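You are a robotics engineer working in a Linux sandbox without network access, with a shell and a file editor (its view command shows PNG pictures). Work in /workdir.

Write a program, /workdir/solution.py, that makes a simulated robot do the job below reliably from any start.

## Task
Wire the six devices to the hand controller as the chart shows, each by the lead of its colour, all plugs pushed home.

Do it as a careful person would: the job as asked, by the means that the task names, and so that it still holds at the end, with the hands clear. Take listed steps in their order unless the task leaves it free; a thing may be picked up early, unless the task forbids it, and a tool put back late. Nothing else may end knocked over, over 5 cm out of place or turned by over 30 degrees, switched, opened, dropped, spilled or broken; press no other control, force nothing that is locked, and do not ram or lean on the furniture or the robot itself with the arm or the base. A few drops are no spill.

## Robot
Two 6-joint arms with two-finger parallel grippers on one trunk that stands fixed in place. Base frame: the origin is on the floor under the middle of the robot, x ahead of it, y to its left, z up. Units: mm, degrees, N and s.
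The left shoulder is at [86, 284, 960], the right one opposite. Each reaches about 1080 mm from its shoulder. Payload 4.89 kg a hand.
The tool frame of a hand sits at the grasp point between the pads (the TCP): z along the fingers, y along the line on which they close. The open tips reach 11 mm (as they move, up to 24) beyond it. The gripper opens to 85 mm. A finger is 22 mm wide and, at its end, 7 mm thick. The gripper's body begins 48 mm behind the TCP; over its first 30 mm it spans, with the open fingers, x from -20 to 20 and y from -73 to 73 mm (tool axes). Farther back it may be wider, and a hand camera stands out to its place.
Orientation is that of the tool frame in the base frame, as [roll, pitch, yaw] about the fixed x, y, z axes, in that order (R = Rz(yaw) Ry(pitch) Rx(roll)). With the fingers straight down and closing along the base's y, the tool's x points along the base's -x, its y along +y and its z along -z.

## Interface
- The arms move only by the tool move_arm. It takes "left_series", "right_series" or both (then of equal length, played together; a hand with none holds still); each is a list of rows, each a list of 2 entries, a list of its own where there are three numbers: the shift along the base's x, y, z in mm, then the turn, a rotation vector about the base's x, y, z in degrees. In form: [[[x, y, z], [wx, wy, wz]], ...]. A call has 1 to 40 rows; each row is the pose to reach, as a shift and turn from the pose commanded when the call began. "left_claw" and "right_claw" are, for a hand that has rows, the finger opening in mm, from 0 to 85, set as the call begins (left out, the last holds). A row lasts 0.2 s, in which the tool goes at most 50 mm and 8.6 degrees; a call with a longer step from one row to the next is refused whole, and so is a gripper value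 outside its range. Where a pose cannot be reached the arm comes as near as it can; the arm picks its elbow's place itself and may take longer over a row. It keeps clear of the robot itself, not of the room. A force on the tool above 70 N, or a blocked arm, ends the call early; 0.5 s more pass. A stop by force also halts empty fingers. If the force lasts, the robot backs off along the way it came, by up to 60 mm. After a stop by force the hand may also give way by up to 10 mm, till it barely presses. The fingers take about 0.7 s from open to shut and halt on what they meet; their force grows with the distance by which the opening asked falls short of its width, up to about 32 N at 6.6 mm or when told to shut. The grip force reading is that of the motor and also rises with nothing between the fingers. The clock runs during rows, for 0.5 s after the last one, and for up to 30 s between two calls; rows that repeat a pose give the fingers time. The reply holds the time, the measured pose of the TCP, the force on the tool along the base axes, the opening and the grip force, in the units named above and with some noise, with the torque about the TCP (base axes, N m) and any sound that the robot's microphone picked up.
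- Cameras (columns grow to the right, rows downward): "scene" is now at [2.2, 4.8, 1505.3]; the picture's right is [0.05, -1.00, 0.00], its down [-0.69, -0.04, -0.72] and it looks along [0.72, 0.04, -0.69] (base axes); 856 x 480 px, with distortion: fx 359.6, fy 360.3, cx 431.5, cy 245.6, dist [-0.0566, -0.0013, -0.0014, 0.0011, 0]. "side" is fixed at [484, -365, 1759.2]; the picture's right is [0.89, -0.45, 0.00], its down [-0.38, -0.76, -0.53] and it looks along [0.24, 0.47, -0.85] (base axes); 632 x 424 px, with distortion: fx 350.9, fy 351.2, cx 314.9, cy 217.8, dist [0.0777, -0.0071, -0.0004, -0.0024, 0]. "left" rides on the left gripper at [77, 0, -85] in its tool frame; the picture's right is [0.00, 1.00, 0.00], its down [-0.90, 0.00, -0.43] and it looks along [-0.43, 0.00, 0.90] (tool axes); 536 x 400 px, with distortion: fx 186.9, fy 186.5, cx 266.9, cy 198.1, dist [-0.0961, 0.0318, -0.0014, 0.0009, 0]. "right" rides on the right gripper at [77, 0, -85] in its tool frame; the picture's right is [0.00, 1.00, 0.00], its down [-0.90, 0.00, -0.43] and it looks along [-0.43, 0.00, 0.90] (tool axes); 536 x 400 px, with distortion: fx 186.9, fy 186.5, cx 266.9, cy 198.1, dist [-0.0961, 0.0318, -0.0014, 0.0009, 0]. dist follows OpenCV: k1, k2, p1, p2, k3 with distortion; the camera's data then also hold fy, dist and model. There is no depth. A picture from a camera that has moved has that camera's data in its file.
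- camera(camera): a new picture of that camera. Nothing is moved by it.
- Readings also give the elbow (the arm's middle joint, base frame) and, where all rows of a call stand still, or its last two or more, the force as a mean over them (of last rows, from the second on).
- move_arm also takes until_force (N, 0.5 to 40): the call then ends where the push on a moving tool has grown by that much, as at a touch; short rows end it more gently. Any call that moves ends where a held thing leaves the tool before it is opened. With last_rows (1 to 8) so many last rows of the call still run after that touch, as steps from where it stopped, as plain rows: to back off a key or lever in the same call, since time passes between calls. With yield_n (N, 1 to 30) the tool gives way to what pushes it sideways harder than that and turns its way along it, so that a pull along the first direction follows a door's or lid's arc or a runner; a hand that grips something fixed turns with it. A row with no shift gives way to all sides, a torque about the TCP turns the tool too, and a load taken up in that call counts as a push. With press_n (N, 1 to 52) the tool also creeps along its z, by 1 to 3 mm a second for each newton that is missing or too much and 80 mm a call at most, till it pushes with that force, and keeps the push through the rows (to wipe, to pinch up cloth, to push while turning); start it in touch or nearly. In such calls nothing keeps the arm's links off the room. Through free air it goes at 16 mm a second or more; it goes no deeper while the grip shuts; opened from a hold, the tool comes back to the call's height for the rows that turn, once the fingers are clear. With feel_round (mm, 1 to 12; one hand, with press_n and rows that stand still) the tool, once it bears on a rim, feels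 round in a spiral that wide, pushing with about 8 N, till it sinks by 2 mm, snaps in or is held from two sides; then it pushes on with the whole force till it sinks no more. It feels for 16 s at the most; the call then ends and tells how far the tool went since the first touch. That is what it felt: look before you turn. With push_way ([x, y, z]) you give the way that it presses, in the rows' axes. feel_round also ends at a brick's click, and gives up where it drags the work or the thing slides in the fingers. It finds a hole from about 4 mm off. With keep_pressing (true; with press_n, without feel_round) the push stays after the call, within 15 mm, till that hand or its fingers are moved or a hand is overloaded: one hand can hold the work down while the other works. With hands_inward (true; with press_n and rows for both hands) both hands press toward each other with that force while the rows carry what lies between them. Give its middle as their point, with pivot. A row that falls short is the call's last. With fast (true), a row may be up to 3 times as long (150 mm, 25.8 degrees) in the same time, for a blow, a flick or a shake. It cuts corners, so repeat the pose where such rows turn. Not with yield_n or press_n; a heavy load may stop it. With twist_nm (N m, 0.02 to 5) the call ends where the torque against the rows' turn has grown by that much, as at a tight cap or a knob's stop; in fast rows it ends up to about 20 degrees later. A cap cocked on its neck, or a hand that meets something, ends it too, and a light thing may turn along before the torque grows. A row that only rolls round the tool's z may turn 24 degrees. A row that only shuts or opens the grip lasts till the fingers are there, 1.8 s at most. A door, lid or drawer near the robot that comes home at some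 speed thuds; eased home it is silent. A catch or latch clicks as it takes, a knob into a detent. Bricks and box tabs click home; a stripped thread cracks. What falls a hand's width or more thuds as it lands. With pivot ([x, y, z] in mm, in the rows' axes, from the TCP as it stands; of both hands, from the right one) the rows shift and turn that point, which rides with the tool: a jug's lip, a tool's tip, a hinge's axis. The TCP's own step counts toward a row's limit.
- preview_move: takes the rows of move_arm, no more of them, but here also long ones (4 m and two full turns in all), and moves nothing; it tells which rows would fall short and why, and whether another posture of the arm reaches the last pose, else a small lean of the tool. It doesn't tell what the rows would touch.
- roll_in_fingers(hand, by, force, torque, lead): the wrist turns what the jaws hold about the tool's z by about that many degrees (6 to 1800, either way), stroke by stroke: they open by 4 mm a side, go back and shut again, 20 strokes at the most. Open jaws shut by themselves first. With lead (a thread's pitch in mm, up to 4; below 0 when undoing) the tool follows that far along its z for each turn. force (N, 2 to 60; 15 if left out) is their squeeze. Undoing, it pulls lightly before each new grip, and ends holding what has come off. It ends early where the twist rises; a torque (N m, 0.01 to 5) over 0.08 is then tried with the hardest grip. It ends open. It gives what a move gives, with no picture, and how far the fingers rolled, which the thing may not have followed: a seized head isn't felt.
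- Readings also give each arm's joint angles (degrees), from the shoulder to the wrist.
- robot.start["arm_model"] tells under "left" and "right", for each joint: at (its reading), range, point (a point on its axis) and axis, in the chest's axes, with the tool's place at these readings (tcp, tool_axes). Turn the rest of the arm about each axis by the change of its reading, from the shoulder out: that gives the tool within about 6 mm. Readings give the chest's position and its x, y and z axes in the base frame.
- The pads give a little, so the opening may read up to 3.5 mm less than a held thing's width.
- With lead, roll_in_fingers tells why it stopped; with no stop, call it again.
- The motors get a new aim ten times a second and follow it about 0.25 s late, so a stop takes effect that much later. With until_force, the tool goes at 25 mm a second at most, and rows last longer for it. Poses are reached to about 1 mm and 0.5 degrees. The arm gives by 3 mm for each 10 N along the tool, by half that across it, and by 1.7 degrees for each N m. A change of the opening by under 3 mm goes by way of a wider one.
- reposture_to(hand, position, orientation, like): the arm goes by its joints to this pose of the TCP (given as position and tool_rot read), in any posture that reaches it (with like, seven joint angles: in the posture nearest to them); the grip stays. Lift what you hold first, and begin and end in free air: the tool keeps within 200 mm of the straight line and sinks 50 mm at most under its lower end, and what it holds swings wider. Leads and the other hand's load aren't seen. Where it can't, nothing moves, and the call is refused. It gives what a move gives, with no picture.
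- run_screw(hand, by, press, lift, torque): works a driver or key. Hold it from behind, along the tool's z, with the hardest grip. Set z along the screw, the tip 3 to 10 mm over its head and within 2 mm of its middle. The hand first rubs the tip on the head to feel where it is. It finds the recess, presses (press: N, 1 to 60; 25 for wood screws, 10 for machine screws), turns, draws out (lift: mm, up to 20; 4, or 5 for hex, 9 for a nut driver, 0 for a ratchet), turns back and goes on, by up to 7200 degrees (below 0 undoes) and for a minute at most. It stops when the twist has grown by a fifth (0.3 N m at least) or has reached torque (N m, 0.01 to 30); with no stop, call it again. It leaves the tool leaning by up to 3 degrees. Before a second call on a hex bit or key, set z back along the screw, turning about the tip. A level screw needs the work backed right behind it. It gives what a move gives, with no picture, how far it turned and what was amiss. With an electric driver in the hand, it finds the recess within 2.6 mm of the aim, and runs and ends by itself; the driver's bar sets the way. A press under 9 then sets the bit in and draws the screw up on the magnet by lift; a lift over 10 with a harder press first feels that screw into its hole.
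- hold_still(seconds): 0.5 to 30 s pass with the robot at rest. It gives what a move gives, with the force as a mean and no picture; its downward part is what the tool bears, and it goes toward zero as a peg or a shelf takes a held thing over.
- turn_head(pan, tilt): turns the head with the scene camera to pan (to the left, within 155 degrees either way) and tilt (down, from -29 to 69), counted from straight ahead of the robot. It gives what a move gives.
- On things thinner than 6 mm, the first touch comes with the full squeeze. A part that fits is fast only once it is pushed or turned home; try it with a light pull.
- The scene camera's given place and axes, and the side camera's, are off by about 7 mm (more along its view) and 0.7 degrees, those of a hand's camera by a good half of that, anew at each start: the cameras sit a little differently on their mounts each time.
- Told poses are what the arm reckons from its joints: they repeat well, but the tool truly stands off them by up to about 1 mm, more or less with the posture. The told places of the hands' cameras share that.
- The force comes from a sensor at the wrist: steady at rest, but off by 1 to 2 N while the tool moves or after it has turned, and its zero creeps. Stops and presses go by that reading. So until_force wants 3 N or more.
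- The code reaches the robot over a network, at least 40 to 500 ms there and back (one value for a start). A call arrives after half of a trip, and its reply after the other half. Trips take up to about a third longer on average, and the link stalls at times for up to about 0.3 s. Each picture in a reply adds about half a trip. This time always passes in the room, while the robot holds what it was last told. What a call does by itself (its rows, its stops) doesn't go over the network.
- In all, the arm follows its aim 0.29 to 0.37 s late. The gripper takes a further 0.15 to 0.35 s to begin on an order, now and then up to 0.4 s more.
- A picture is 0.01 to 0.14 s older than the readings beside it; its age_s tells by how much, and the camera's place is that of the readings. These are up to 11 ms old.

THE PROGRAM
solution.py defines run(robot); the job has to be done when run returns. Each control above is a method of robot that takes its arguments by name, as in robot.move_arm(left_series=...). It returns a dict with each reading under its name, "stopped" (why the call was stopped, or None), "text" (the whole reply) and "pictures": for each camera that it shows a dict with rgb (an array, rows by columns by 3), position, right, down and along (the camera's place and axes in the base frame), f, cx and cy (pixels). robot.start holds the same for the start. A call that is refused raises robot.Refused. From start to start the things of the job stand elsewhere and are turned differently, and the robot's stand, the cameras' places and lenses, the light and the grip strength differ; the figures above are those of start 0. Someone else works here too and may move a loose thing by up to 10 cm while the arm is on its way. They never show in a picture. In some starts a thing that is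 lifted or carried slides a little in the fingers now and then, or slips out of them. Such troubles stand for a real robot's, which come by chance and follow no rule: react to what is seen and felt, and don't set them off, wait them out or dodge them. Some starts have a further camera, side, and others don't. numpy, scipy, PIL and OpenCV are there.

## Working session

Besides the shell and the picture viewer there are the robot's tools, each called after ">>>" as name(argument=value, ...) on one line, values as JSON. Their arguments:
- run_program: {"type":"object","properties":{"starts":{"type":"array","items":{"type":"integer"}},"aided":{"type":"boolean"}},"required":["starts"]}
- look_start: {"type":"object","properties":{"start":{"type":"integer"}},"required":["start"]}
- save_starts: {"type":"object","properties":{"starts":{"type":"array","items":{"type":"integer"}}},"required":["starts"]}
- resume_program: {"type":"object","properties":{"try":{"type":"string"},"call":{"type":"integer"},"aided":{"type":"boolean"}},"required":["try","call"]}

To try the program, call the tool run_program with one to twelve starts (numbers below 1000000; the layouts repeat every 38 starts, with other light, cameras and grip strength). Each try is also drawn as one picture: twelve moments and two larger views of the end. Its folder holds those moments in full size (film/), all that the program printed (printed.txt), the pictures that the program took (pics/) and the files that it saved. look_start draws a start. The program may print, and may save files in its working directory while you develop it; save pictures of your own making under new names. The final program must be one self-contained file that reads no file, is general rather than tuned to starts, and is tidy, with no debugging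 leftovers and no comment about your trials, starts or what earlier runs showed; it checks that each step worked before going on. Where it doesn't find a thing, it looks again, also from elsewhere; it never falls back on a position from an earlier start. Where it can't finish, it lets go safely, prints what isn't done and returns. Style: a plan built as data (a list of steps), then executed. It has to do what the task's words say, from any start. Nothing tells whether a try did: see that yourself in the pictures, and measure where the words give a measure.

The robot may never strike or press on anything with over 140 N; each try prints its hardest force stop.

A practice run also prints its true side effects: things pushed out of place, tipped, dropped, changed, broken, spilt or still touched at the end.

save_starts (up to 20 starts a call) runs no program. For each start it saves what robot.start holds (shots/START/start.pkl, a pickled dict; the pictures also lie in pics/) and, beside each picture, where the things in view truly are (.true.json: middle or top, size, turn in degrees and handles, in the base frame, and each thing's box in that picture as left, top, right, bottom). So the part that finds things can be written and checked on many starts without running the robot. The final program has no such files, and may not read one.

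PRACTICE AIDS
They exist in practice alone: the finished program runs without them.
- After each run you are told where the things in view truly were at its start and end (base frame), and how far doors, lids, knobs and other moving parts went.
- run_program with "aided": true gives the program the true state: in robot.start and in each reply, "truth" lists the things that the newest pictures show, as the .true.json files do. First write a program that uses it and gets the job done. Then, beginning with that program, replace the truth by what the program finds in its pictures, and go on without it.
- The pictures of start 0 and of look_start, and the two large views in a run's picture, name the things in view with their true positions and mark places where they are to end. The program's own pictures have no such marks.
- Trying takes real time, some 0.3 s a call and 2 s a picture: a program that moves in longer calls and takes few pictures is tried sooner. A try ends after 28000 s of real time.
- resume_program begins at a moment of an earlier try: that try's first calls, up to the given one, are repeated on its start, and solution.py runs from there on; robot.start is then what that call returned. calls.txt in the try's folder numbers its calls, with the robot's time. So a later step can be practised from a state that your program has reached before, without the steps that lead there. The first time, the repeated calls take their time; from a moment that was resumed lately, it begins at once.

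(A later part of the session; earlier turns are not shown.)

```bash
cd /workdir && ls && wc -l src/*.py && cat build.sh && cat src/a_model.py src/b_view.py
```

```text
build.sh
log.txt
old
pics
runs
shots
solution.py
src
start0
tmp
  122 src/a_model.py
  139 src/b_view.py
  271 src/c_sight.py
  194 src/d_arm.py
  191 src/e_grip.py
  403 src/f_job.py
   96 src/y_dev.py
   12 src/z_base.py
   30 src/z_exp.py
 1458 total
#!/bin/bash
cd /workdir
cat src/a_model.py src/b_view.py src/c_sight.py src/d_arm.py src/e_grip.py src/f_job.py > solution.py
[ "$1" = final ] || cat src/y_dev.py $1 >> solution.py
python -c "import solution" && wc -l solution.py; rm -f log.txt
"""Wire six devices to the hand controller, each by the lead of its colour.

Lengths are in mm, angles in degrees, forces in N. All planning is done in the rig's frame:
origin on the table under the middle of the controller's front, x into the sockets, y to the
left, z up.
"""
import functools
import itertools
import re
from dataclasses import dataclass, replace

import cv2
import numpy as np
from scipy.optimize import least_squares, minimize
from scipy.spatial.transform import Rotation

# ---------------------------------------------------------------- the job and its parts

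# The wiring chart: lead colour -> (controller port, device).
CHART = {
    "yellow": ("LIGHT", "RING LIGHT"),
    "blue": ("FORCE", "FORCE SENSOR"),
    "white": ("PALM", "PALM CAMERA"),
    "black": ("WRIST", "WRIST CAMERA"),
    "green": ("TOUCH", "TOUCH READER"),
    "red": ("POWER", "POWER SUPPLY"),
}

# Middles of the labelled sockets' mouths.
SOCKETS = {name: np.array(place, float) for name, place in {
    "FORCE": (0, 115, 32), "WRIST": (0, 69, 32), "LIGHT": (0, 23, 32),
    "POWER": (0, -23, 32), "PALM": (0, -69, 32), "TOUCH": (0, -115, 32),
    "RING LIGHT": (64, 190, 85), "FORCE SENSOR": (64, 114, 85), "PALM CAMERA": (64, 38, 85),
    "WRIST CAMERA": (64, -38, 85), "TOUCH READER": (64, -114, 85), "POWER SUPPLY": (64, -190, 85),
}.items()}
COLOUR_OF = {socket: colour for colour, pair in CHART.items() for socket in pair}


@dataclass(frozen=True)
class Shape:
    """A plug's body (width, height), its metal tip's length and the hole that it goes into."""
    width: float
    height: float
    tip: float
    hole: tuple


SHAPES = {
    "yellow": Shape(12, 12, 14, (4.3, 4.3)), "green": Shape(12, 12, 14, (4.3, 4.3)),
    "white": Shape(17, 11, 9, (13, 5.5)), "black": Shape(17, 11, 9, (13, 5.5)),
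    "blue": Shape(16, 14, 13, (13, 9)), "red": Shape(13, 13, 11, (6.3, 6.3)),
}
BODY, RELIEF = 30.0, 10.0       # lengths of a plug's body and of the sleeve behind it
CABLE = 350.0                   # usable length of cable between two plugs
TABLE_HEIGHT = 740.0            # nominal; refined from the sockets' heights
TABLE_END, CHART_END = 620, 260     # how far the table and the chart behind the rig reach to either side

# The rig as boxes (x range, y range, z range).
BOARD = ((-4, 182), (-231, 231), (0, 12))
CONTROLLER = ((0, 57), (-143, 143), (12, 56))
STEP = ((58, 182), (-231, 231), (0, 61))
DEVICES = ((64, 150), (-224, 224), (61, 130))
DEVICE_TOPS = ((72, 140), (-60, 218), (130, 148))
RIG = (BOARD, CONTROLLER, STEP, DEVICES, DEVICE_TOPS)
SEATED_PLUGS = (((-40, 0), (-123, 123), (25, 39)), ((24, 64), (-197, 197), (78, 92)))

X, Y, Z = np.eye(3)
SIDE = {"left": 1, "right": -1}


class Setback(Exception):
    """A step did not go as planned; the message says how."""


def turn(yaw=0.0, pitch=0.0):
    """Rotation that lifts the x axis by pitch and then swings it by yaw."""
    a, b = np.radians([yaw, pitch])
    ca, sa, cb, sb = np.cos(a), np.sin(a), np.cos(b), np.sin(b)
    return np.array([[ca * cb, -sa, -ca * sb], [sa * cb, ca, -sa * sb], [sb, 0, cb]])


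def wrap(angle):
    return (angle + 180.0) % 360.0 - 180.0


def distance(a, b):
    """The distance between two places as seen from above."""
    return float(np.linalg.norm(np.subtract(a[:2], b[:2])))


def corners(box):
    return np.array(list(itertools.product(*box)), float)


def box_distance(points, box):
    low, high = np.array(box, float).T
    return np.linalg.norm(np.maximum(np.maximum(low - points, points - high), 0), axis=-1)


def rig_distance(points):
    return np.min([box_distance(points, box) for box in RIG], axis=0)


@dataclass(frozen=True)
class Frame:
    """Where the rig's frame stands in the robot's base frame."""
    origin: np.ndarray
    yaw: float

    @property
    def axes(self):
        return turn(self.yaw)

    def to_base(self, points):
        return np.asarray(points, float) @ self.axes.T + self.origin

    def from_base(self, points):
        return (np.asarray(points, float) - self.origin) @ self.axes

    def shifted(self, x, y, yaw, z=0.0):
        return Frame(self.origin + (x, y, z), self.yaw + yaw)


# ---------------------------------------------------------------- pictures

class View:
    """A picture with its camera placed in the rig's frame.

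    mount is the camera's error on its mount: a shift and a rotation vector in its own axes.
    """

    def __init__(self, picture, frame, mount=(0,) * 6):
        self.picture = picture
        self.rgb = np.asarray(picture["rgb"])
        axes = np.array([picture["right"], picture["down"], picture["along"]], float).T
        self.eye = frame.from_base(np.asarray(picture["position"]) + axes @ mount[:3])
        self.axes = frame.axes.T @ axes @ Rotation.from_rotvec(mount[3:], degrees=True).as_matrix()
        self.focal = np.array([picture["f"], picture.get("fy", picture["f"])], float)
        self.centre = np.array([picture["cx"], picture["cy"]], float)
        self.dist = np.array(picture.get("dist", (0,) * 5), float)

    def project(self, points):
        local = (np.asarray(points, float) - self.eye) @ self.axes
        depth = np.maximum(local[..., 2], 1e-3)
        x, y = np.clip(local[..., 0] / depth, -2.2, 2.2), np.clip(local[..., 1] / depth, -2.2, 2.2)
        k1, k2, p1, p2, k3 = self.dist
        r = x * x + y * y
        gain = 1 + r * (k1 + r * (k2 + r * k3))
        bent = np.stack([x * gain + 2 * p1 * x * y + p2 * (r + 2 * x * x),
                         y * gain + p1 * (r + 2 * y * y) + 2 * p2 * x * y], axis=-1)
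        return bent * self.focal + self.centre

    def sample(self, image, points):
        """The image's values at a grid of points in space; zero outside the picture."""
        pixels = self.project(points).astype(np.float32)
        return cv2.remap(image, pixels[..., 0], pixels[..., 1], cv2.INTER_LINEAR)

    def outline(self, points):
        """Mask (0 to 1) of the convex body with these corners."""
        mask = np.zeros(self.rgb.shape[:2], np.uint8)
        hull = cv2.convexHull(np.round(self.project(points) * 16).astype(np.int32))
        cv2.fillConvexPoly(mask, hull, 255, cv2.LINE_AA, 4)
        return mask.astype(np.float32) / 255


def grid(xs, ys, zs):
    """Points of a plane: one of the three coordinates is a single number."""
    return np.squeeze(np.stack(np.meshgrid(xs, ys, zs, indexing="ij"), axis=-1)).astype(float)


def ramp(values, low, high):
    return np.clip((values - low) / (high - low), 0, 1).astype(np.float32)


def search(cost, start, steps, rounds=300):
    """Downhill search for the least cost from start, with first steps of these sizes."""
    start = np.asarray(start, float)
    options = dict(initial_simplex=np.vstack([start, start + np.diag(steps)]),
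                   xatol=0.03, fatol=1e-3, maxfev=rounds)
    return minimize(cost, start, method="Nelder-Mead", options=options)


# ---------------------------------------------------------------- finding the rig

def blueness(view, table):
    """How surely each pixel is the controller's blue, given points that show bare table."""
    rgb = view.rgb.astype(np.float32) + 3
    seen = view.sample(rgb, table).reshape(-1, 3)
    relative = np.log(rgb / np.median(seen[seen.min(axis=1) > 0], axis=0))
    return ramp(relative[..., 2] - relative[..., 0], 0.15, 0.40)


def fit_controller(picture, frame, blue, free=1.0):
    """Shift the frame until the controller's outline covers the blue; also the share covered."""
    def cost(shift):
        return -(View(picture, frame.shifted(*shift)).outline(corners(CONTROLLER)) * (blue - 0.4) * free).sum()

    frame = frame.shifted(*search(cost, (0, 0, 0), (12, 12, 2)).x)
    mask = View(picture, frame).outline(corners(CONTROLLER)) * free
    return frame, (mask * blue).sum() / max(mask.sum(), 1)


def spot_rig(picture):
    """The rig's rough frame from a wide picture of the table, or None."""
    table = Frame(np.array([0, 0, TABLE_HEIGHT]), 0.0)
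    view = View(picture, table)
    blue = blueness(view, grid(np.arange(650, 1000, 10), np.arange(-400, 400, 10), 0))
    plane = grid(np.arange(550, 1150, 4), np.arange(-550, 550, 4), 40)
    flat = view.sample(blue, plane)
    score = cv2.boxFilter(flat, -1, (70, 20)) - cv2.boxFilter(flat, -1, (100, 40))
    x, y, _ = plane[np.unravel_index(score.argmax(), score.shape)]
    frame, covered = fit_controller(picture, table.shifted(x - 30, y, 0), blue)
    return frame if covered > 0.6 else None


def find_hole(view, socket, reach):
    """Where a socket's hole shows on its face within reach of its place, or None."""
    step = 0.25
    width, height = SHAPES[COLOUR_OF[socket]].hole
    half = np.array([width, height]) / 2 + 3
    ys, zs = (np.arange(-h, h + step / 2, step) for h in half)
    if width == height:
        inside = np.hypot(ys[:, None], zs) <= width / 2
    else:
        inside = (abs(ys[:, None]) <= width / 2) & (abs(zs) <= height / 2)
    pixel = np.linalg.norm(view.eye - SOCKETS[socket]) / view.focal[0]
    pattern = cv2.GaussianBlur(1 - inside.astype(np.float32), (0, 0), 0.6 * pixel / step)
    ys, zs = (np.arange(-h - reach, h + reach + step / 2, step) for h in half)
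    face = view.sample(view.rgb.astype(np.float32).mean(axis=2), SOCKETS[socket] + grid(0, ys, zs))
    match = cv2.matchTemplate(face, pattern, cv2.TM_CCOEFF_NORMED)
    i, j = np.unravel_index(match.argmax(), match.shape)
    if match[i, j] < 0.85 or not (0 < i < match.shape[0] - 1 and 0 < j < match.shape[1] - 1):
        return None
    return SOCKETS[socket] + (0, ys[i] + half[0], zs[j] + half[1])


def adjust(pictures, frame, mount, reach):
    """Fit the rig's frame and a hand camera's mount to the holes that its pictures show."""
    sightings = []
    for picture in pictures:
        view = View(picture, frame, mount)
        holes = {name: find_hole(view, name, reach) for name in SOCKETS}
        names = [name for name in holes if holes[name] is not None]
        if names:
            sightings.append((picture, np.array([SOCKETS[name] for name in names]),
                              view.project([holes[name] for name in names])))
    count = sum(len(places) for _, places, _ in sightings)
    if count < 3 * len(pictures):
        raise Setback("too few sockets are seen")

    def misfit(v):
        errors = [(View(picture, frame.shifted(*v[:4]), v[4:]).project(places) - pixels).ravel()
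                  for picture, places, pixels in sightings]
        height = frame.origin[2] + v[3] - TABLE_HEIGHT
        return np.concatenate(errors + [v[4:7] / 12, v[7:] / 1.5, [height / 3]])

    fit = least_squares(misfit, np.r_[np.zeros(4), mount], loss="soft_l1", f_scale=0.4)
    if np.median(abs(fit.fun)) > 1.5:
        raise Setback("the sockets are not where the rig's shape puts them")
    return frame.shifted(*fit.x[:4]), fit.x[4:]
```

```bash
cd /workdir && cat src/c_sight.py
```

```text
# ---------------------------------------------------------------- finding the leads

# Colours of the leads, as multiples of the table's colour.
TINTS = {"yellow": (1.37, 1.16, 0.38), "green": (0.46, 0.92, 0.55),
         "blue": (0.43, 0.79, 1.41), "red": (1.14, 0.43, 0.40)}

CELL = 3.0
MAP_X, MAP_Y = np.arange(-200, 310, CELL), np.arange(-660, 660, CELL)
MAP = grid(MAP_X, MAP_Y, 0)


def on_map(layer, points):
    """A map layer's values under these points."""
    points = np.asarray(points, float)
    i = np.clip(np.round((points[..., 0] - MAP_X[0]) / CELL), 0, len(MAP_X) - 1).astype(int)
    j = np.clip(np.round((points[..., 1] - MAP_Y[0]) / CELL), 0, len(MAP_Y) - 1).astype(int)
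    return layer[i, j]


def plug_gap(view, socket):
    """How far the plug in this socket stands off the socket's face, in a picture from above."""
    colour = COLOUR_OF[socket]
    if colour in TINTS:
        own = np.log(TINTS[colour]) - np.log(TINTS[colour]).mean()
    else:
        own = np.full(3, 1 if colour == "white" else -1)
    xs, shape = np.arange(-17, 3, 0.25), SHAPES[colour]
    top = SOCKETS[socket] + grid(xs, np.linspace(-0.3, 0.3, 7) * shape.width, shape.height / 2)
    level = np.log(view.sample(view.rgb.astype(np.float32) + 10, top)) @ own
    fall = np.median(level[:-6] - level[6:], axis=1)
    first = np.argmax(fall > 0.4 * fall.max())
    return -xs[3 + first + fall[first:first + 8].argmax()]


def finger_end(opening):
    """How far the fingertips reach beyond the TCP at this opening."""
    return np.sqrt(57.0 ** 2 - (opening / 2 - 5) ** 2) - 32.8


def gripper_parts(opening, margin=0.0):
    """The gripper as convex pieces, each a set of corners in the tool's frame."""
    inner, end, m = opening / 2, finger_end(opening), margin
    parts = [corners(((-20 - m, 20 + m), (-40, 40), (-85, -48 + m))),
             corners(((-38, 38), (-38, 38), (-142, -72)))]
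    for side in (1, -1):
        flip = np.array([1, side, 1])
        tip = corners(((-11 - m, 11 + m), (inner - m, inner + 7.5 + m), (end - 4, end + m)))
        root = corners(((-14 - m, 14 + m), (inner - m, inner + 15 + m), (end - 38, end - 36)))
        joint = corners(((-20 - m, 20 + m), (inner + 1 - m, inner + 29 + m), (end - 56, end - 42)))
        knuckle = corners(((-20 - m, 20 + m), (8, 73 + m), (-75, -55)))
        parts += [np.vstack(pair) * flip for pair in ((tip, root), (root, joint), (joint, knuckle))]
    return parts


def unhidden(view, hand, opening):
    """Mask of the part of a hand camera's picture that its own gripper leaves free."""
    return 1 - np.max([view.outline(part @ hand.axes.T + hand.tcp) for part in gripper_parts(opening, 1.5)], axis=0)


@dataclass(frozen=True)
class Plug:
    """A plug: the middle of its body and the way its tip points."""
    colour: str
    centre: np.ndarray
    yaw: float
    score: float = 0.0
    on_edge: bool = False       # standing on its narrow side

    @property
    def shape(self):
        shape = SHAPES[self.colour]
        return replace(shape, width=shape.height, height=shape.width) if self.on_edge else shape

    def rolled(self):
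        """The plug a quarter turn about its length further, lying on the table."""
        return replace(self, centre=np.r_[self.centre[:2], self.shape.width / 2], on_edge=not self.on_edge)

    def flat(self):
        return self.rolled() if self.on_edge else self

    def is_like(self, other):
        return distance(self.centre, other.centre) < 8 and abs(wrap(self.yaw - other.yaw)) < 30

    def along(self, length):
        return self.centre + length * turn(self.yaw)[:, 0]

    @property
    def tail(self):
        return self.along(-BODY / 2 - RELIEF)

    def parts(self):
        """Corners of the convex pieces that show the lead's colour."""
        w, h = self.shape.width / 2, self.shape.height / 2
        if self.colour == "white":      # only its lit top stands out from the table
            body = corners(((-BODY / 2, BODY / 2), (-w, w), (h - 1.5, h)))
        else:
            body = corners(((-BODY / 2, BODY / 2), (-w, w), (-h + 0.5, h - 0.5)))
        ring = np.array([(0, 1, 0), (0, 0, 1), (0, -1, 0), (0, 0, -1)])
        sleeve = np.vstack([3.8 * ring - X * BODY / 2, 2.2 * ring - X * (BODY / 2 + RELIEF + 4)])
        return [part @ turn(self.yaw).T + self.centre for part in (body, sleeve)]


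def distinct(plugs):
    """The plugs, best first, without those that are poorer readings of a better one."""
    kept = []
    for plug in sorted(plugs, key=lambda plug: -plug.score):
        if all(distance(plug.along(a), other.along(b)) > 9 for other in kept for a in (-8, 8) for b in (-16, -4, 8)):
            kept.append(plug)
    return kept


class Sight:
    """A hand camera's picture, sorted into the leads' colours."""

    def __init__(self, view, hand, opening):
        self.view = view
        self.free = unhidden(view, hand, opening)
        grown = np.array([(-3, 3)] * 3)
        self.free *= 1 - np.max([view.outline(self.edges(box + grown)) for box in RIG + SEATED_PLUGS], axis=0)
        rgb = cv2.GaussianBlur(view.rgb.astype(np.float32), (0, 0), 0.5) + 2
        table = grid(np.arange(-180, 300, 4), np.arange(-600, 600, 4), 0)
        shown = (view.sample(self.free, table) > 0.99) & self.ahead(table)
        sample = view.sample(rgb, table)[shown] if shown.sum() > 100 else rgb[self.free > 0.99]
        rgb /= np.median(sample, axis=0)
        grey = rgb.mean(axis=2)
        chroma = rgb / grey[..., None] - 1
        strength = np.linalg.norm(chroma, axis=2)
        light = grey / self.lighting(grey, self.free * (strength < 0.12))
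        self.colours = {"white": ramp(light, 1.06, 1.2) * ramp(strength, 0.16, 0.1),
                        "black": ramp(light, 0.62, 0.4) * ramp(strength, 0.36, 0.22)}
        for colour, tint in TINTS.items():
            own = np.array(tint, np.float32) / np.mean(tint) - 1
            share = chroma @ own / (own @ own)
            agreement = share * np.linalg.norm(own) / (strength + 1e-6)
            self.colours[colour] = ramp(share, 0.2, 0.65) * ramp(agreement, 0.84, 0.93) * ramp(light, 0.12, 0.2)
        self.colours = {colour: image * self.free for colour, image in self.colours.items()}

    @staticmethod
    def edges(box):
        """A box's corners and points along its edges, which the lens bends."""
        return grid(box[0], np.linspace(*box[1], 9), box[2]).reshape(-1, 3)

    @staticmethod
    def lighting(grey, bare):
        """The brightness that the bare table would have at each pixel."""
        size = grey.shape[::-1]
        small, bare = (cv2.resize(a.astype(np.float32), None, fx=0.25, fy=0.25, interpolation=cv2.INTER_AREA)
                       for a in (grey, bare))
        bare = (bare > 0.9).astype(np.float32)
        level = np.ones_like(small)
        for spread, tolerance in ((16, 0.5), (8, 0.25), (4, 0.12)):
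            weight = bare * (abs(np.log(small / level)) < tolerance)
            level = ((cv2.GaussianBlur(small * weight, (0, 0), spread) + 0.02 * level)
                     / (cv2.GaussianBlur(weight, (0, 0), spread) + 0.02))
        return cv2.resize(level, size)

    def ahead(self, points):
        offsets = points - self.view.eye
        return offsets @ self.view.axes[:, 2] > 0.45 * np.linalg.norm(offsets, axis=-1)

    def shows(self, points):
        return bool(self.view.sample(self.free, [points]).min() > 0.9)

    def room(self, colours):
        """For each cell of the map, how far it is to a lead of these colours or to a part not seen."""
        points = MAP + Z * 3
        clear = (self.view.sample(self.free, points) > 0.99) & self.ahead(points)
        for colour in colours:
            clear &= self.view.sample(cv2.dilate(self.colours[colour], np.ones((2, 2))), points) < 0.5
        return cv2.distanceTransform(clear.astype(np.uint8), cv2.DIST_L2, 3) * CELL

    def crowding(self, centre, yaw, width, colours):
        """The share of the fingers' room on both sides of a thing that leads of these colours take."""
        across = np.arange(3, 16) + width / 2
        beside = grid(np.arange(-14, 12), np.r_[-across, across], 0) @ turn(yaw).T + (*centre[:2], 3)
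        return float(np.mean(np.any([self.view.sample(self.colours[colour], beside) > 0.7 for colour in colours], axis=0)))

    def cable(self, plug):
        """Places along the cable behind a plug, each with the cable's heading there."""
        place, yaw = np.r_[plug.tail[:2], 3.5], plug.yaw
        swings = np.arange(-30, 31, 3)
        for _ in range(20):
            fan = [[place - step * turn(yaw + swing)[:, 0] for step in (6, 9, 12, 15)] for swing in swings]
            support = self.view.sample(self.colours[plug.colour], fan).mean(axis=1)
            if support.max() < 0.35:
                return
            yaw += np.average(swings, weights=np.maximum(support - 0.7 * support.max(), 0))
            place = place - 6 * turn(yaw)[:, 0]
            yield place, yaw

    def plugs(self, colour, around=None, radius=25.0):
        """The plugs of this colour that lie on the table, best first."""
        level = SHAPES[colour].height / 2
        points = MAP + Z * (level + 2)
        usable = self.ahead(points) & (np.linalg.norm(points - self.view.eye, axis=-1) < 480)
        aside = abs(points[..., 1])
        usable &= (aside < TABLE_END) & ((points[..., 0] < BOARD[0][1]) | (aside > CHART_END))
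        if around is not None:
            usable &= np.linalg.norm(points[..., :2] - around[:2], axis=-1) < radius
        flat = self.view.sample(self.colours[colour], points) * usable
        blobs = cv2.GaussianBlur(flat, (0, 0), 1.5) * (cv2.blur(flat, (17, 17)) < 0.5)
        peaks = np.argwhere((blobs > 0.45) & (blobs >= cv2.dilate(blobs, np.ones((5, 5)))))
        found = []
        for i, j in sorted(peaks, key=lambda peak: -blobs[tuple(peak)])[:10]:
            centre = np.r_[points[i, j, :2], level]
            patch = Patch(self, colour, centre)
            guess = min((Plug(colour, centre, yaw) for yaw in range(-180, 180, 15)), key=patch.cost)
            found += patch.readings(guess) + patch.readings(replace(guess, yaw=guess.yaw + 180))
        found = [plug for plug in found if plug.score > 0.55 and self.shows([plug.tail, plug.along(10)])]
        return [plug.flat() for plug in distinct(found)]


class Patch:
    """The part of a sight round one place, against which a plug's pose is judged."""

    def __init__(self, sight, colour, centre):
        self.sight, self.view = sight, sight.view
        pixels = self.view.project(centre + corners(((-36, 36), (-36, 36), (-8, 8))))
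        size = np.array(sight.free.shape[::-1])
        (left, top), (right, bottom) = (np.clip(edge, 0, size).astype(int)
                                        for edge in (pixels.min(axis=0) - 2, pixels.max(axis=0) + 3))
        window = np.s_[top:bottom, left:right]
        self.colour, self.free = sight.colours[colour][window].ravel(), sight.free[window].ravel()
        self.pixels = np.mgrid[window][::-1].reshape(2, -1).T.astype(np.float32)
        self.scale = self.view.focal[0] / np.linalg.norm(centre - self.view.eye)

    def outside(self, plug):
        """For each of the plug's pieces, how many pixels outside its outline each pixel lies."""
        distances = []
        for part in plug.parts():
            hull = cv2.convexHull(self.view.project(part).astype(np.float32))[:, 0]
            edges = np.roll(hull, -1, axis=0) - hull
            normals = edges[:, ::-1] * np.float32([1, -1]) / (np.linalg.norm(edges, axis=1, keepdims=True) + 1e-6)
            distances.append((normals @ self.pixels.T - np.sum(normals * hull, axis=1)[:, None]).max(axis=0))
        return distances

    def cost(self, plug):
        """Least where the plug's outline covers its colour and follows that colour's edges."""
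        gap = np.minimum(*self.outside(plug))
        rim = np.clip(gap / 0.8, -1, 1) * ramp(abs(gap), 1 + 2.5 * self.scale, 1)
        weights = ramp(gap, 0.8, -0.8) - 2 * rim
        return float(weights @ (self.free * (0.5 - self.colour))) / self.scale ** 2

    def score(self, plug):
        """Near 1 where the body, sleeve and cable show the colour and their surroundings don't."""
        body, sleeve = self.outside(plug)
        gap = np.minimum(body, sleeve) / self.scale

        def mean(region, default):
            weight = region * self.free
            return float(weight @ self.colour / weight.sum()) if weight.sum() > 0.6 * max(region.sum(), 3) else default

        cable = len(list(itertools.islice(self.sight.cable(plug), 4))) / 4
        return (0.75 * mean(body < 0, 0) + 0.15 * mean((sleeve < 0) & (body > 0), 0.3) + 0.1 * cable
                - mean((gap > 2) & (gap < 6), 0.1))

    def fit(self, guess):
        """Refine a plug's place and heading."""
        def plug_at(v):
            return replace(guess, centre=guess.centre + (v[0], v[1], 0), yaw=wrap(guess.yaw + v[2]))

        plug = plug_at(search(lambda v: self.cost(plug_at(v)), (0, 0, 0), (3, 3, 10), 120).x)
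        return replace(plug, score=self.score(plug))

    def readings(self, guess):
        """The fit of a plug and, where that looks different, of the same plug rolled onto its next side."""
        fit = self.fit(guess)
        if abs(fit.shape.width - fit.shape.height) < 4 or fit.score < 0.25:
            return [fit]
        return [replace(plug, score=plug.score - 0.05 * plug.on_edge) for plug in (fit, self.fit(fit.rolled()))]
```

```bash
cd /workdir && cat src/d_arm.py src/e_grip.py
```

```text
# ---------------------------------------------------------------- the arms

FINGER_REACH = 23.5             # from the TCP to the tips of nearly shut fingers
FINGERS_DOWN = np.diag([-1.0, 1.0, -1.0])
CAMERA_BODY = ((38, 100), (-22, 22), (-115, -70))
HIGH = 175.0                    # fingertips at this height pass over the rig


@dataclass(frozen=True)
class Pose:
    """A hand's pose: the point between its fingertips, its heading, its forward lean and its tilt to the right."""
    tip: np.ndarray
    yaw: float = 0.0
    lean: float = 0.0
    tilt: float = 0.0

    @property
    def angles(self):
        return np.array([self.yaw, self.lean, self.tilt])

    @property
    def axes(self):
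        return Rotation.from_euler("ZXY", (self.yaw, self.tilt, -self.lean), degrees=True).as_matrix() @ FINGERS_DOWN

    @property
    def tcp(self):
        return self.tip - FINGER_REACH * self.axes[:, 2]

    def moved(self, shift):
        return replace(self, tip=self.tip + shift)

    def at_height(self, z):
        return self.moved(Z * (z - self.tip[2]))

    def toward(self, other, share):
        return Pose(self.tip + share * (other.tip - self.tip), *(self.angles + share * (other.angles - self.angles)))

    def rig_gap(self, opening):
        """The least distance between the hand and the rig."""
        return rig_distance(hand_points(round(opening)) @ self.axes.T + self.tcp).min()


def pose(x, y, z, yaw=0.0, lean=0.0):
    return Pose(np.array([x, y, z], float), yaw, lean)


@functools.lru_cache
def hand_points(opening):
    """Points all over the gripper and its camera, in the tool's frame."""
    return np.vstack([np.linspace(a, b, 5) for part in gripper_parts(opening) + [corners(CAMERA_BODY)]
                      for a, b in itertools.combinations(part, 2)])


class Link:
    """The robot's controls, with a record of the plugs' sounds: a snap going home, a pop coming out."""

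    def __init__(self, robot):
        self.robot, self.sounds = robot, []

    def call(self, control, **arguments):
        try:
            reply = getattr(self.robot, control)(**arguments)
        except self.robot.Refused as refusal:
            raise Setback(f"{control} was refused: {refusal}") from refusal
        for line in re.findall(r"^heard.*", reply["text"], re.MULTILINE):
            self.sounds += re.findall(r"snap|pop", line)
        return reply

    def picture(self, camera):
        return self.call("camera", camera=camera)["pictures"][camera]


class Arm:
    """One arm, moved through poses in the rig's frame."""

    def __init__(self, link, name):
        self.link, self.name, self.side = link, name, SIDE[name]
        self.frame = Frame(Z * TABLE_HEIGHT, 0.0)
        self.mount = np.zeros(6)
        self.reply = link.robot.start
        self.shoulder = np.add(self.reply["arm_model"][name]["point"][0], self.reply["chest position"])
        self.commanded = self.measured()

    def measured(self):
        """The TCP's place and the tool's axes in the base frame."""
        rot = Rotation.from_euler("xyz", self.reply[self.name + "_tool_rot"], degrees=True)
        return np.array(self.reply[self.name + "_position"], float), rot.as_matrix()

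    def as_pose(self, place, axes):
        axes = self.frame.axes.T @ axes
        yaw, tilt, back = Rotation.from_matrix(axes @ FINGERS_DOWN).as_euler("ZXY", degrees=True)
        return Pose(self.frame.from_base(place) + FINGER_REACH * axes[:, 2], yaw, -back, tilt)

    @property
    def aim(self):
        return self.as_pose(*self.commanded)

    @property
    def pose(self):
        return self.as_pose(*self.measured())

    @property
    def force(self):
        return self.frame.axes.T @ self.reply[self.name + "_contact_force"]

    @property
    def opening(self):
        return self.reply[self.name + "_gripper_width"]

    @property
    def holding(self):
        return self.reply[self.name + "_finger_force"] > 10 and self.opening > 2

    def reserve(self, target):
        """How much farther the arm could stretch and the hand could turn at this pose; negative beyond that."""
        axes = self.frame.axes @ target.axes
        wrist = self.frame.to_base(target.tcp) - 242 * axes[:, 2] - self.shoulder
        swing = np.degrees(np.arctan2(wrist[1], wrist[0]) + self.side * np.arcsin(min(134 / np.hypot(*wrist[:2]), 1)))
        ahead, across = turn(swing).T[:2]
        link = np.cross(axes[:, 2], across)
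        end = wrist - 100 * link / np.linalg.norm(link)
        turned = max(abs(target.yaw), abs(target.yaw + self.frame.yaw - swing))
        return 817 - np.hypot(end @ ahead, end[2]), 160 - turned

    def can_take(self, target, opening, margin=0.0):
        """Whether the arm reaches this pose, with the hand clear of the rig."""
        stretch, turning = self.reserve(target)
        return stretch > 12 + margin and turning > margin and target.rig_gap(opening) > 2 + margin

    def nearest(self, target):
        """The pose, drawn toward the shoulder as far as needed to reach it if it is above all sockets."""
        inward = (self.frame.from_base(self.shoulder) - target.tip) * (1, 1, 0)
        while target.tip[2] > 100 and self.reserve(target)[0] < 8:
            target = target.moved(4 * inward / np.linalg.norm(inward))
        return target

    def go(self, *targets, claw=None, step=40.0, settle=1, slack=25.0, **options):
        """Move through the targets in straight lines; returns why it was stopped, if it was.

        Rows count from the robot's own aim, which touches shift. So wherever the hand has come
        to rest, its measured pose is taken as that aim.
        """
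        path, last = [], self.aim
        for target in targets:
            swing = abs(target.angles - last.angles).sum()
            count = int(max(np.linalg.norm(target.tip - last.tip) / step, swing / 7.0)) + 1
            path += [self.nearest(last.toward(target, k / count)) for k in range(1, count + 1)]
            last = target
        path += [self.nearest(last)] * settle
        if claw is not None:
            options[self.name + "_claw"] = float(claw)
        for first in range(0, len(path), 24):
            place, axes = self.commanded
            aims = [(self.frame.to_base(p.tcp), self.frame.axes @ p.axes) for p in path[first:first + 24]]
            rows = [[(p - place).tolist(), Rotation.from_matrix(r @ axes.T).as_rotvec(degrees=True).tolist()]
                    for p, r in aims]
            self.reply = self.link.call("move_arm", **{self.name + "_series": rows}, **options)
            if self.reply["stopped"]:
                self.commanded = self.measured()
                return self.reply["stopped"]
            self.commanded = aims[-1]
            short = np.linalg.norm(self.measured()[0] - self.commanded[0])
            if short > 15:
                self.commanded = self.measured()
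            if short > slack:
                return "it fell short of its aim"
        if settle > 1:
            self.commanded = self.measured()
        return None

    def move(self, *targets, **options):
        """Like go, for moves through free air."""
        stopped = self.go(*targets, **options)
        if stopped:
            raise Setback(f"the {self.name} hand was stopped: {stopped}")

    def travel(self, target, claw=None):
        """Take the empty hand up, over everything and down to the target."""
        here = self.aim
        if here.tip[2] < HIGH - 1:
            self.move(here.at_height(HIGH), settle=0)
        self.move(target.at_height(max(target.tip[2], HIGH)), target, claw=claw, settle=2)

    def park(self):
        place = self.frame.from_base((520, 390 * self.side, 1110))
        self.travel(Pose(place, -self.frame.yaw), claw=85)

    def picture(self):
        return self.link.picture(self.name)

    def look(self):
        return Sight(View(self.picture(), self.frame, self.mount), self.pose, self.opening)


# ---------------------------------------------------------------- handling a plug

LANE, CARRY = -70.0, 110.0      # plugs are carried along this x, at this height
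HANG = 450.0                    # from this height a lead hangs free,
PEAK = 610.0                    # and from this one it slips out of another lead's loop
LANDING_X = (-85, -60, -100)    # a hanging lead is laid out along one of these lines,
SPAN = 275.0                    # its plugs this far apart
HOVER = 65.0                    # fingertip height for the close look at a plug
SNAG = 7.0                      # a pull that means a cable is caught; a seated plug stands more
PUSH = 17.0                     # sends a plug home
ROCKING = (3, 6, 9, 0, -3, -6)  # changes of lean that free a plug wedged in its socket


def seated_plug(socket, gap=0.0):
    return Plug(COLOUR_OF[socket], SOCKETS[socket] - X * (BODY / 2 + gap), 0.0)


@dataclass(frozen=True)
class Grip:
    """How a hand holds a plug: by its sides, leaning from its tail or, reversed, from its tip."""
    arm: Arm
    lean: float
    reverse: bool = False
    clearance: float = 1.5      # of the fingertips over the plug's underside
    on_edge: bool = False       # the plug stood on its narrow side

    def pose_for(self, plug):
        rise = self.clearance + 11 * abs(np.sin(np.radians(self.lean))) - plug.shape.height / 2
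        tip = plug.centre + turn(plug.yaw) @ (-1, 0, rise)
        return Pose(tip, wrap(plug.yaw + 180 * self.reverse), self.lean)

    def suits(self, plug, margin=0.0):
        return self.arm.can_take(self.pose_for(plug), plug.shape.width + 14, margin)

    def holds(self, colour):
        shape = SHAPES[colour]
        return self.arm.holding and self.arm.opening > (shape.height if self.on_edge else shape.width) - 2.5

    def examine(self, plug):
        """The plug's exact pose from a close picture, and that picture."""
        self.arm.travel(self.pose_for(plug).at_height(HOVER), claw=plug.shape.width + 14)
        sight = self.arm.look()
        fits = Patch(sight, plug.colour, plug.centre).readings(plug) + sight.plugs(plug.colour, around=plug.centre)
        fits = [replace(fit, score=fit.score + 0.15 * fit.is_like(plug)) for fit in fits]
        fits = [fit.flat() for fit in distinct(fits) if fit.score > 0.5]
        if not fits:
            raise Setback(f"the {plug.colour} plug is not where it was seen")
        return min(fits, key=lambda fit: distance(fit.centre, plug.centre)), sight

    def close_on(self, plug):
        """Come down on the plug from over it and shut the fingers; returns the grip as it was made."""
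        arm, hold = self.arm, self.pose_for(plug)
        arm.move(hold.at_height(arm.aim.tip[2]), hold.moved(Z * 25), step=25, settle=2)
        if arm.go(hold, step=4, settle=2, until_force=7) and arm.pose.tip[2] > hold.tip[2] + 1.5:
            raise Setback(f"something is in the way of the fingers at the {plug.colour} plug")
        arm.go(claw=plug.shape.width + 2.5, settle=3)
        if arm.opening > plug.shape.width + 3.6:
            raise Setback(f"something is between the fingers and the {plug.colour} plug")
        arm.go(claw=0, settle=3)
        for on_edge, width in ((False, plug.shape.width), (True, plug.shape.height)):
            if abs(arm.opening - width) < 1.0:
                return replace(self, on_edge=on_edge, clearance=self.clearance + arm.pose.tip[2] - hold.tip[2])
        raise Setback(f"the grip on the {plug.colour} plug reads {arm.opening:.1f} mm")

    def take_along(self, plug, *targets, **options):
        """Move through free air with the plug, and make sure that it is still held."""
        self.arm.move(*targets, **options)
        if not self.holds(plug.colour):
            raise Setback(f"the {plug.colour} plug slipped out")

    def carry(self, plug):
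        """Lift the held plug and take it round the rig's front to over this pose."""
        here, there = self.arm.aim, self.pose_for(plug)
        if here.tip[2] < CARRY - 5:
            inward = Y * np.clip(there.tip[1] - here.tip[1], -25, 25) * (here.tip[0] < LANE + 30)
            self.take_along(plug, here.moved(Z * 15), here.moved(inward).at_height(CARRY), step=10,
                            settle=0, until_force=SNAG)
        route = []
        if here.tip[0] > LANE + 30:
            route.append(replace(here.toward(there, 0.4), tip=np.array([LANE, here.tip[1], CARRY])))
        if there.tip[0] > LANE:
            route.append(replace(there, tip=np.array([LANE, there.tip[1], CARRY])))
        self.take_along(plug, *route, there.at_height(CARRY), step=25)

    def back_away(self):
        """Draw the hand back to the lane if it is low before the sockets."""
        here = self.arm.aim
        if here.tip[2] < CARRY and here.tip[0] > LANE and abs(here.tip[1]) < BOARD[1][1]:
            self.arm.move(here.moved(X * (LANE - here.tip[0]) + Z * 30), step=10, settle=0)

    def hoist(self, goal, landing):
        """Lift the whole lead clear, then lay it out from the landing toward the held plug's goal."""
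        here = self.arm.aim
        x, y, _ = goal.centre - landing
        yaw = 90 * round(np.degrees(np.arctan2(y, x)) / 90)

        def over(spread, height):
            return self.pose_for(replace(goal, centre=landing + turn(yaw) @ (spread, 0, height), yaw=yaw))

        top = replace(here, tip=np.array([min(here.tip[0], 60), here.tip[1], HANG]))
        if here.tip[0] < LANE + 30:
            top = top.moved(Y * (landing[1] - here.tip[1]) / 2)
        peak = replace(top.at_height(PEAK), lean=35)
        front = replace(top.toward(over(0, HANG), 0.5), tip=np.array([LANE, top.tip[1], (HANG + PEAK) / 2]))
        self.take_along(goal, here.moved(Z * 60), top, step=20, settle=0, slack=80, until_force=SNAG)
        self.take_along(goal, peak, step=15, settle=3, slack=80)
        self.take_along(goal, front, over(30, HANG), step=20, settle=3)
        self.take_along(goal, over(30, 370), over(100, 290), over(190, 180), step=15)

    def lay(self, plug):
        """Come down from over this pose until the held plug lies there, and let go."""
        hold = self.pose_for(plug)
        self.arm.move(hold.at_height(CARRY), hold.moved(Z * 20), step=25, settle=2)
        self.arm.go(hold.moved(Z * 0.5), step=4, until_force=6)
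        self.release()

    def tip_over(self, attempt):
        """Lay a plug that stands on edge flat: hold it by its top, tilt and let go. False if there is no room."""
        arm = self.arm
        high = arm.aim.at_height(14)
        tilted = [replace(high, tilt=tilt) for tilt in (50, -50) if arm.can_take(replace(high, tilt=tilt), 25)]
        if not tilted:
            return False
        low = sorted(tilted, key=lambda low: -low.rig_gap(25))[attempt % len(tilted)]
        arm.go(claw=arm.opening + 8, settle=3)
        arm.move(high, step=3)
        arm.go(claw=0, settle=3)
        arm.move(high.moved(Z * 25), low.moved(Z * 25), step=15, settle=2)
        arm.go(low, step=2, until_force=4)
        arm.go(arm.aim.moved(Z * 2), claw=arm.opening + 6, settle=4)
        away = arm.aim.moved(-25 * low.axes[:, 2] * (1, 1, 0.3))
        arm.move(away, step=5, settle=0)
        arm.move(away.at_height(80), replace(away.at_height(110), tilt=0))
        return True

    def release(self):
        arm = self.arm
        arm.go(claw=arm.opening + 13, settle=3)
        arm.go(arm.aim.moved(-30 * arm.aim.axes[:, 2]), step=15, settle=0)

    def insert(self, socket, swerve=0.0):
        """Take the held plug to the socket, push it home and let go.

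        With swerve it comes down that far to the left, and so sweeps aside a cable in the way.
        """
        arm, plug = self.arm, seated_plug(socket)
        home = self.pose_for(plug)
        gap = X * (plug.shape.tip + 7)
        self.carry(replace(plug, centre=plug.centre - gap + (-4, swerve, 0)))
        self.take_along(plug, home.moved((-4, swerve, 15) - gap), home.moved(-gap - X * 4), step=15, settle=2)
        self.take_along(plug, home.moved(-gap), step=4, settle=2)
        before = len(arm.link.sounds)
        if not any("snap" in arm.link.sounds[before:] for _ in self.pushes(socket)) or not self.is_fast():
            self.draw_out(socket)
            raise Setback(f"the plug did not go home in {socket}")
        self.release()

    def pushes(self, socket):
        """One push after another for as long as more are asked for: straight, feeling for the hole, rocking."""
        arm, plug, mouth = self.arm, seated_plug(socket), SOCKETS[socket] + X * 3
        home = self.pose_for(plug)
        press = dict(settle=3, press_n=PUSH, push_way=(arm.frame.axes @ X).tolist())
        yield arm.go(home.moved(X * 12), step=2, until_force=PUSH)
        entered = arm.pose.tip[0] > home.tip[0] - plug.shape.tip + 5
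        for feel in (False, True) if entered else (True,):
            if feel:
                yield arm.go(feel_round=5, **press)
            for change in ROCKING:
                here, lean = arm.aim, self.lean + change
                rocked = Pose(mouth + turn(-here.yaw, lean - here.lean) @ (here.tip - mouth), 0, lean)
                if self.holds(plug.colour) and arm.can_take(rocked, arm.opening, -2):
                    yield arm.go(rocked, **press)

    def is_fast(self):
        """Whether the held plug stands a light pull; it is pushed home again afterwards."""
        arm, before = self.arm, len(self.arm.link.sounds)
        arm.go(settle=3)
        rest, place = arm.force[0], arm.aim
        arm.go(place.moved(-X * 2.5), settle=3)
        fast = arm.force[0] - rest > 1.5 and "pop" not in arm.link.sounds[before:]
        arm.go(place.moved(X * 8), step=2, until_force=12)
        return fast and arm.pose.tip[0] > place.tip[0] - 1.5

    def draw_out(self, socket):
        """Pull the held plug straight out of the socket and clear of the rig."""
        arm, before = self.arm, len(self.arm.link.sounds)
        out = self.pose_for(seated_plug(socket)).moved(-X * 30)
        arm.go(arm.aim.moved(-X * 18), out, step=3, settle=2)
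        del arm.link.sounds[before:]
```

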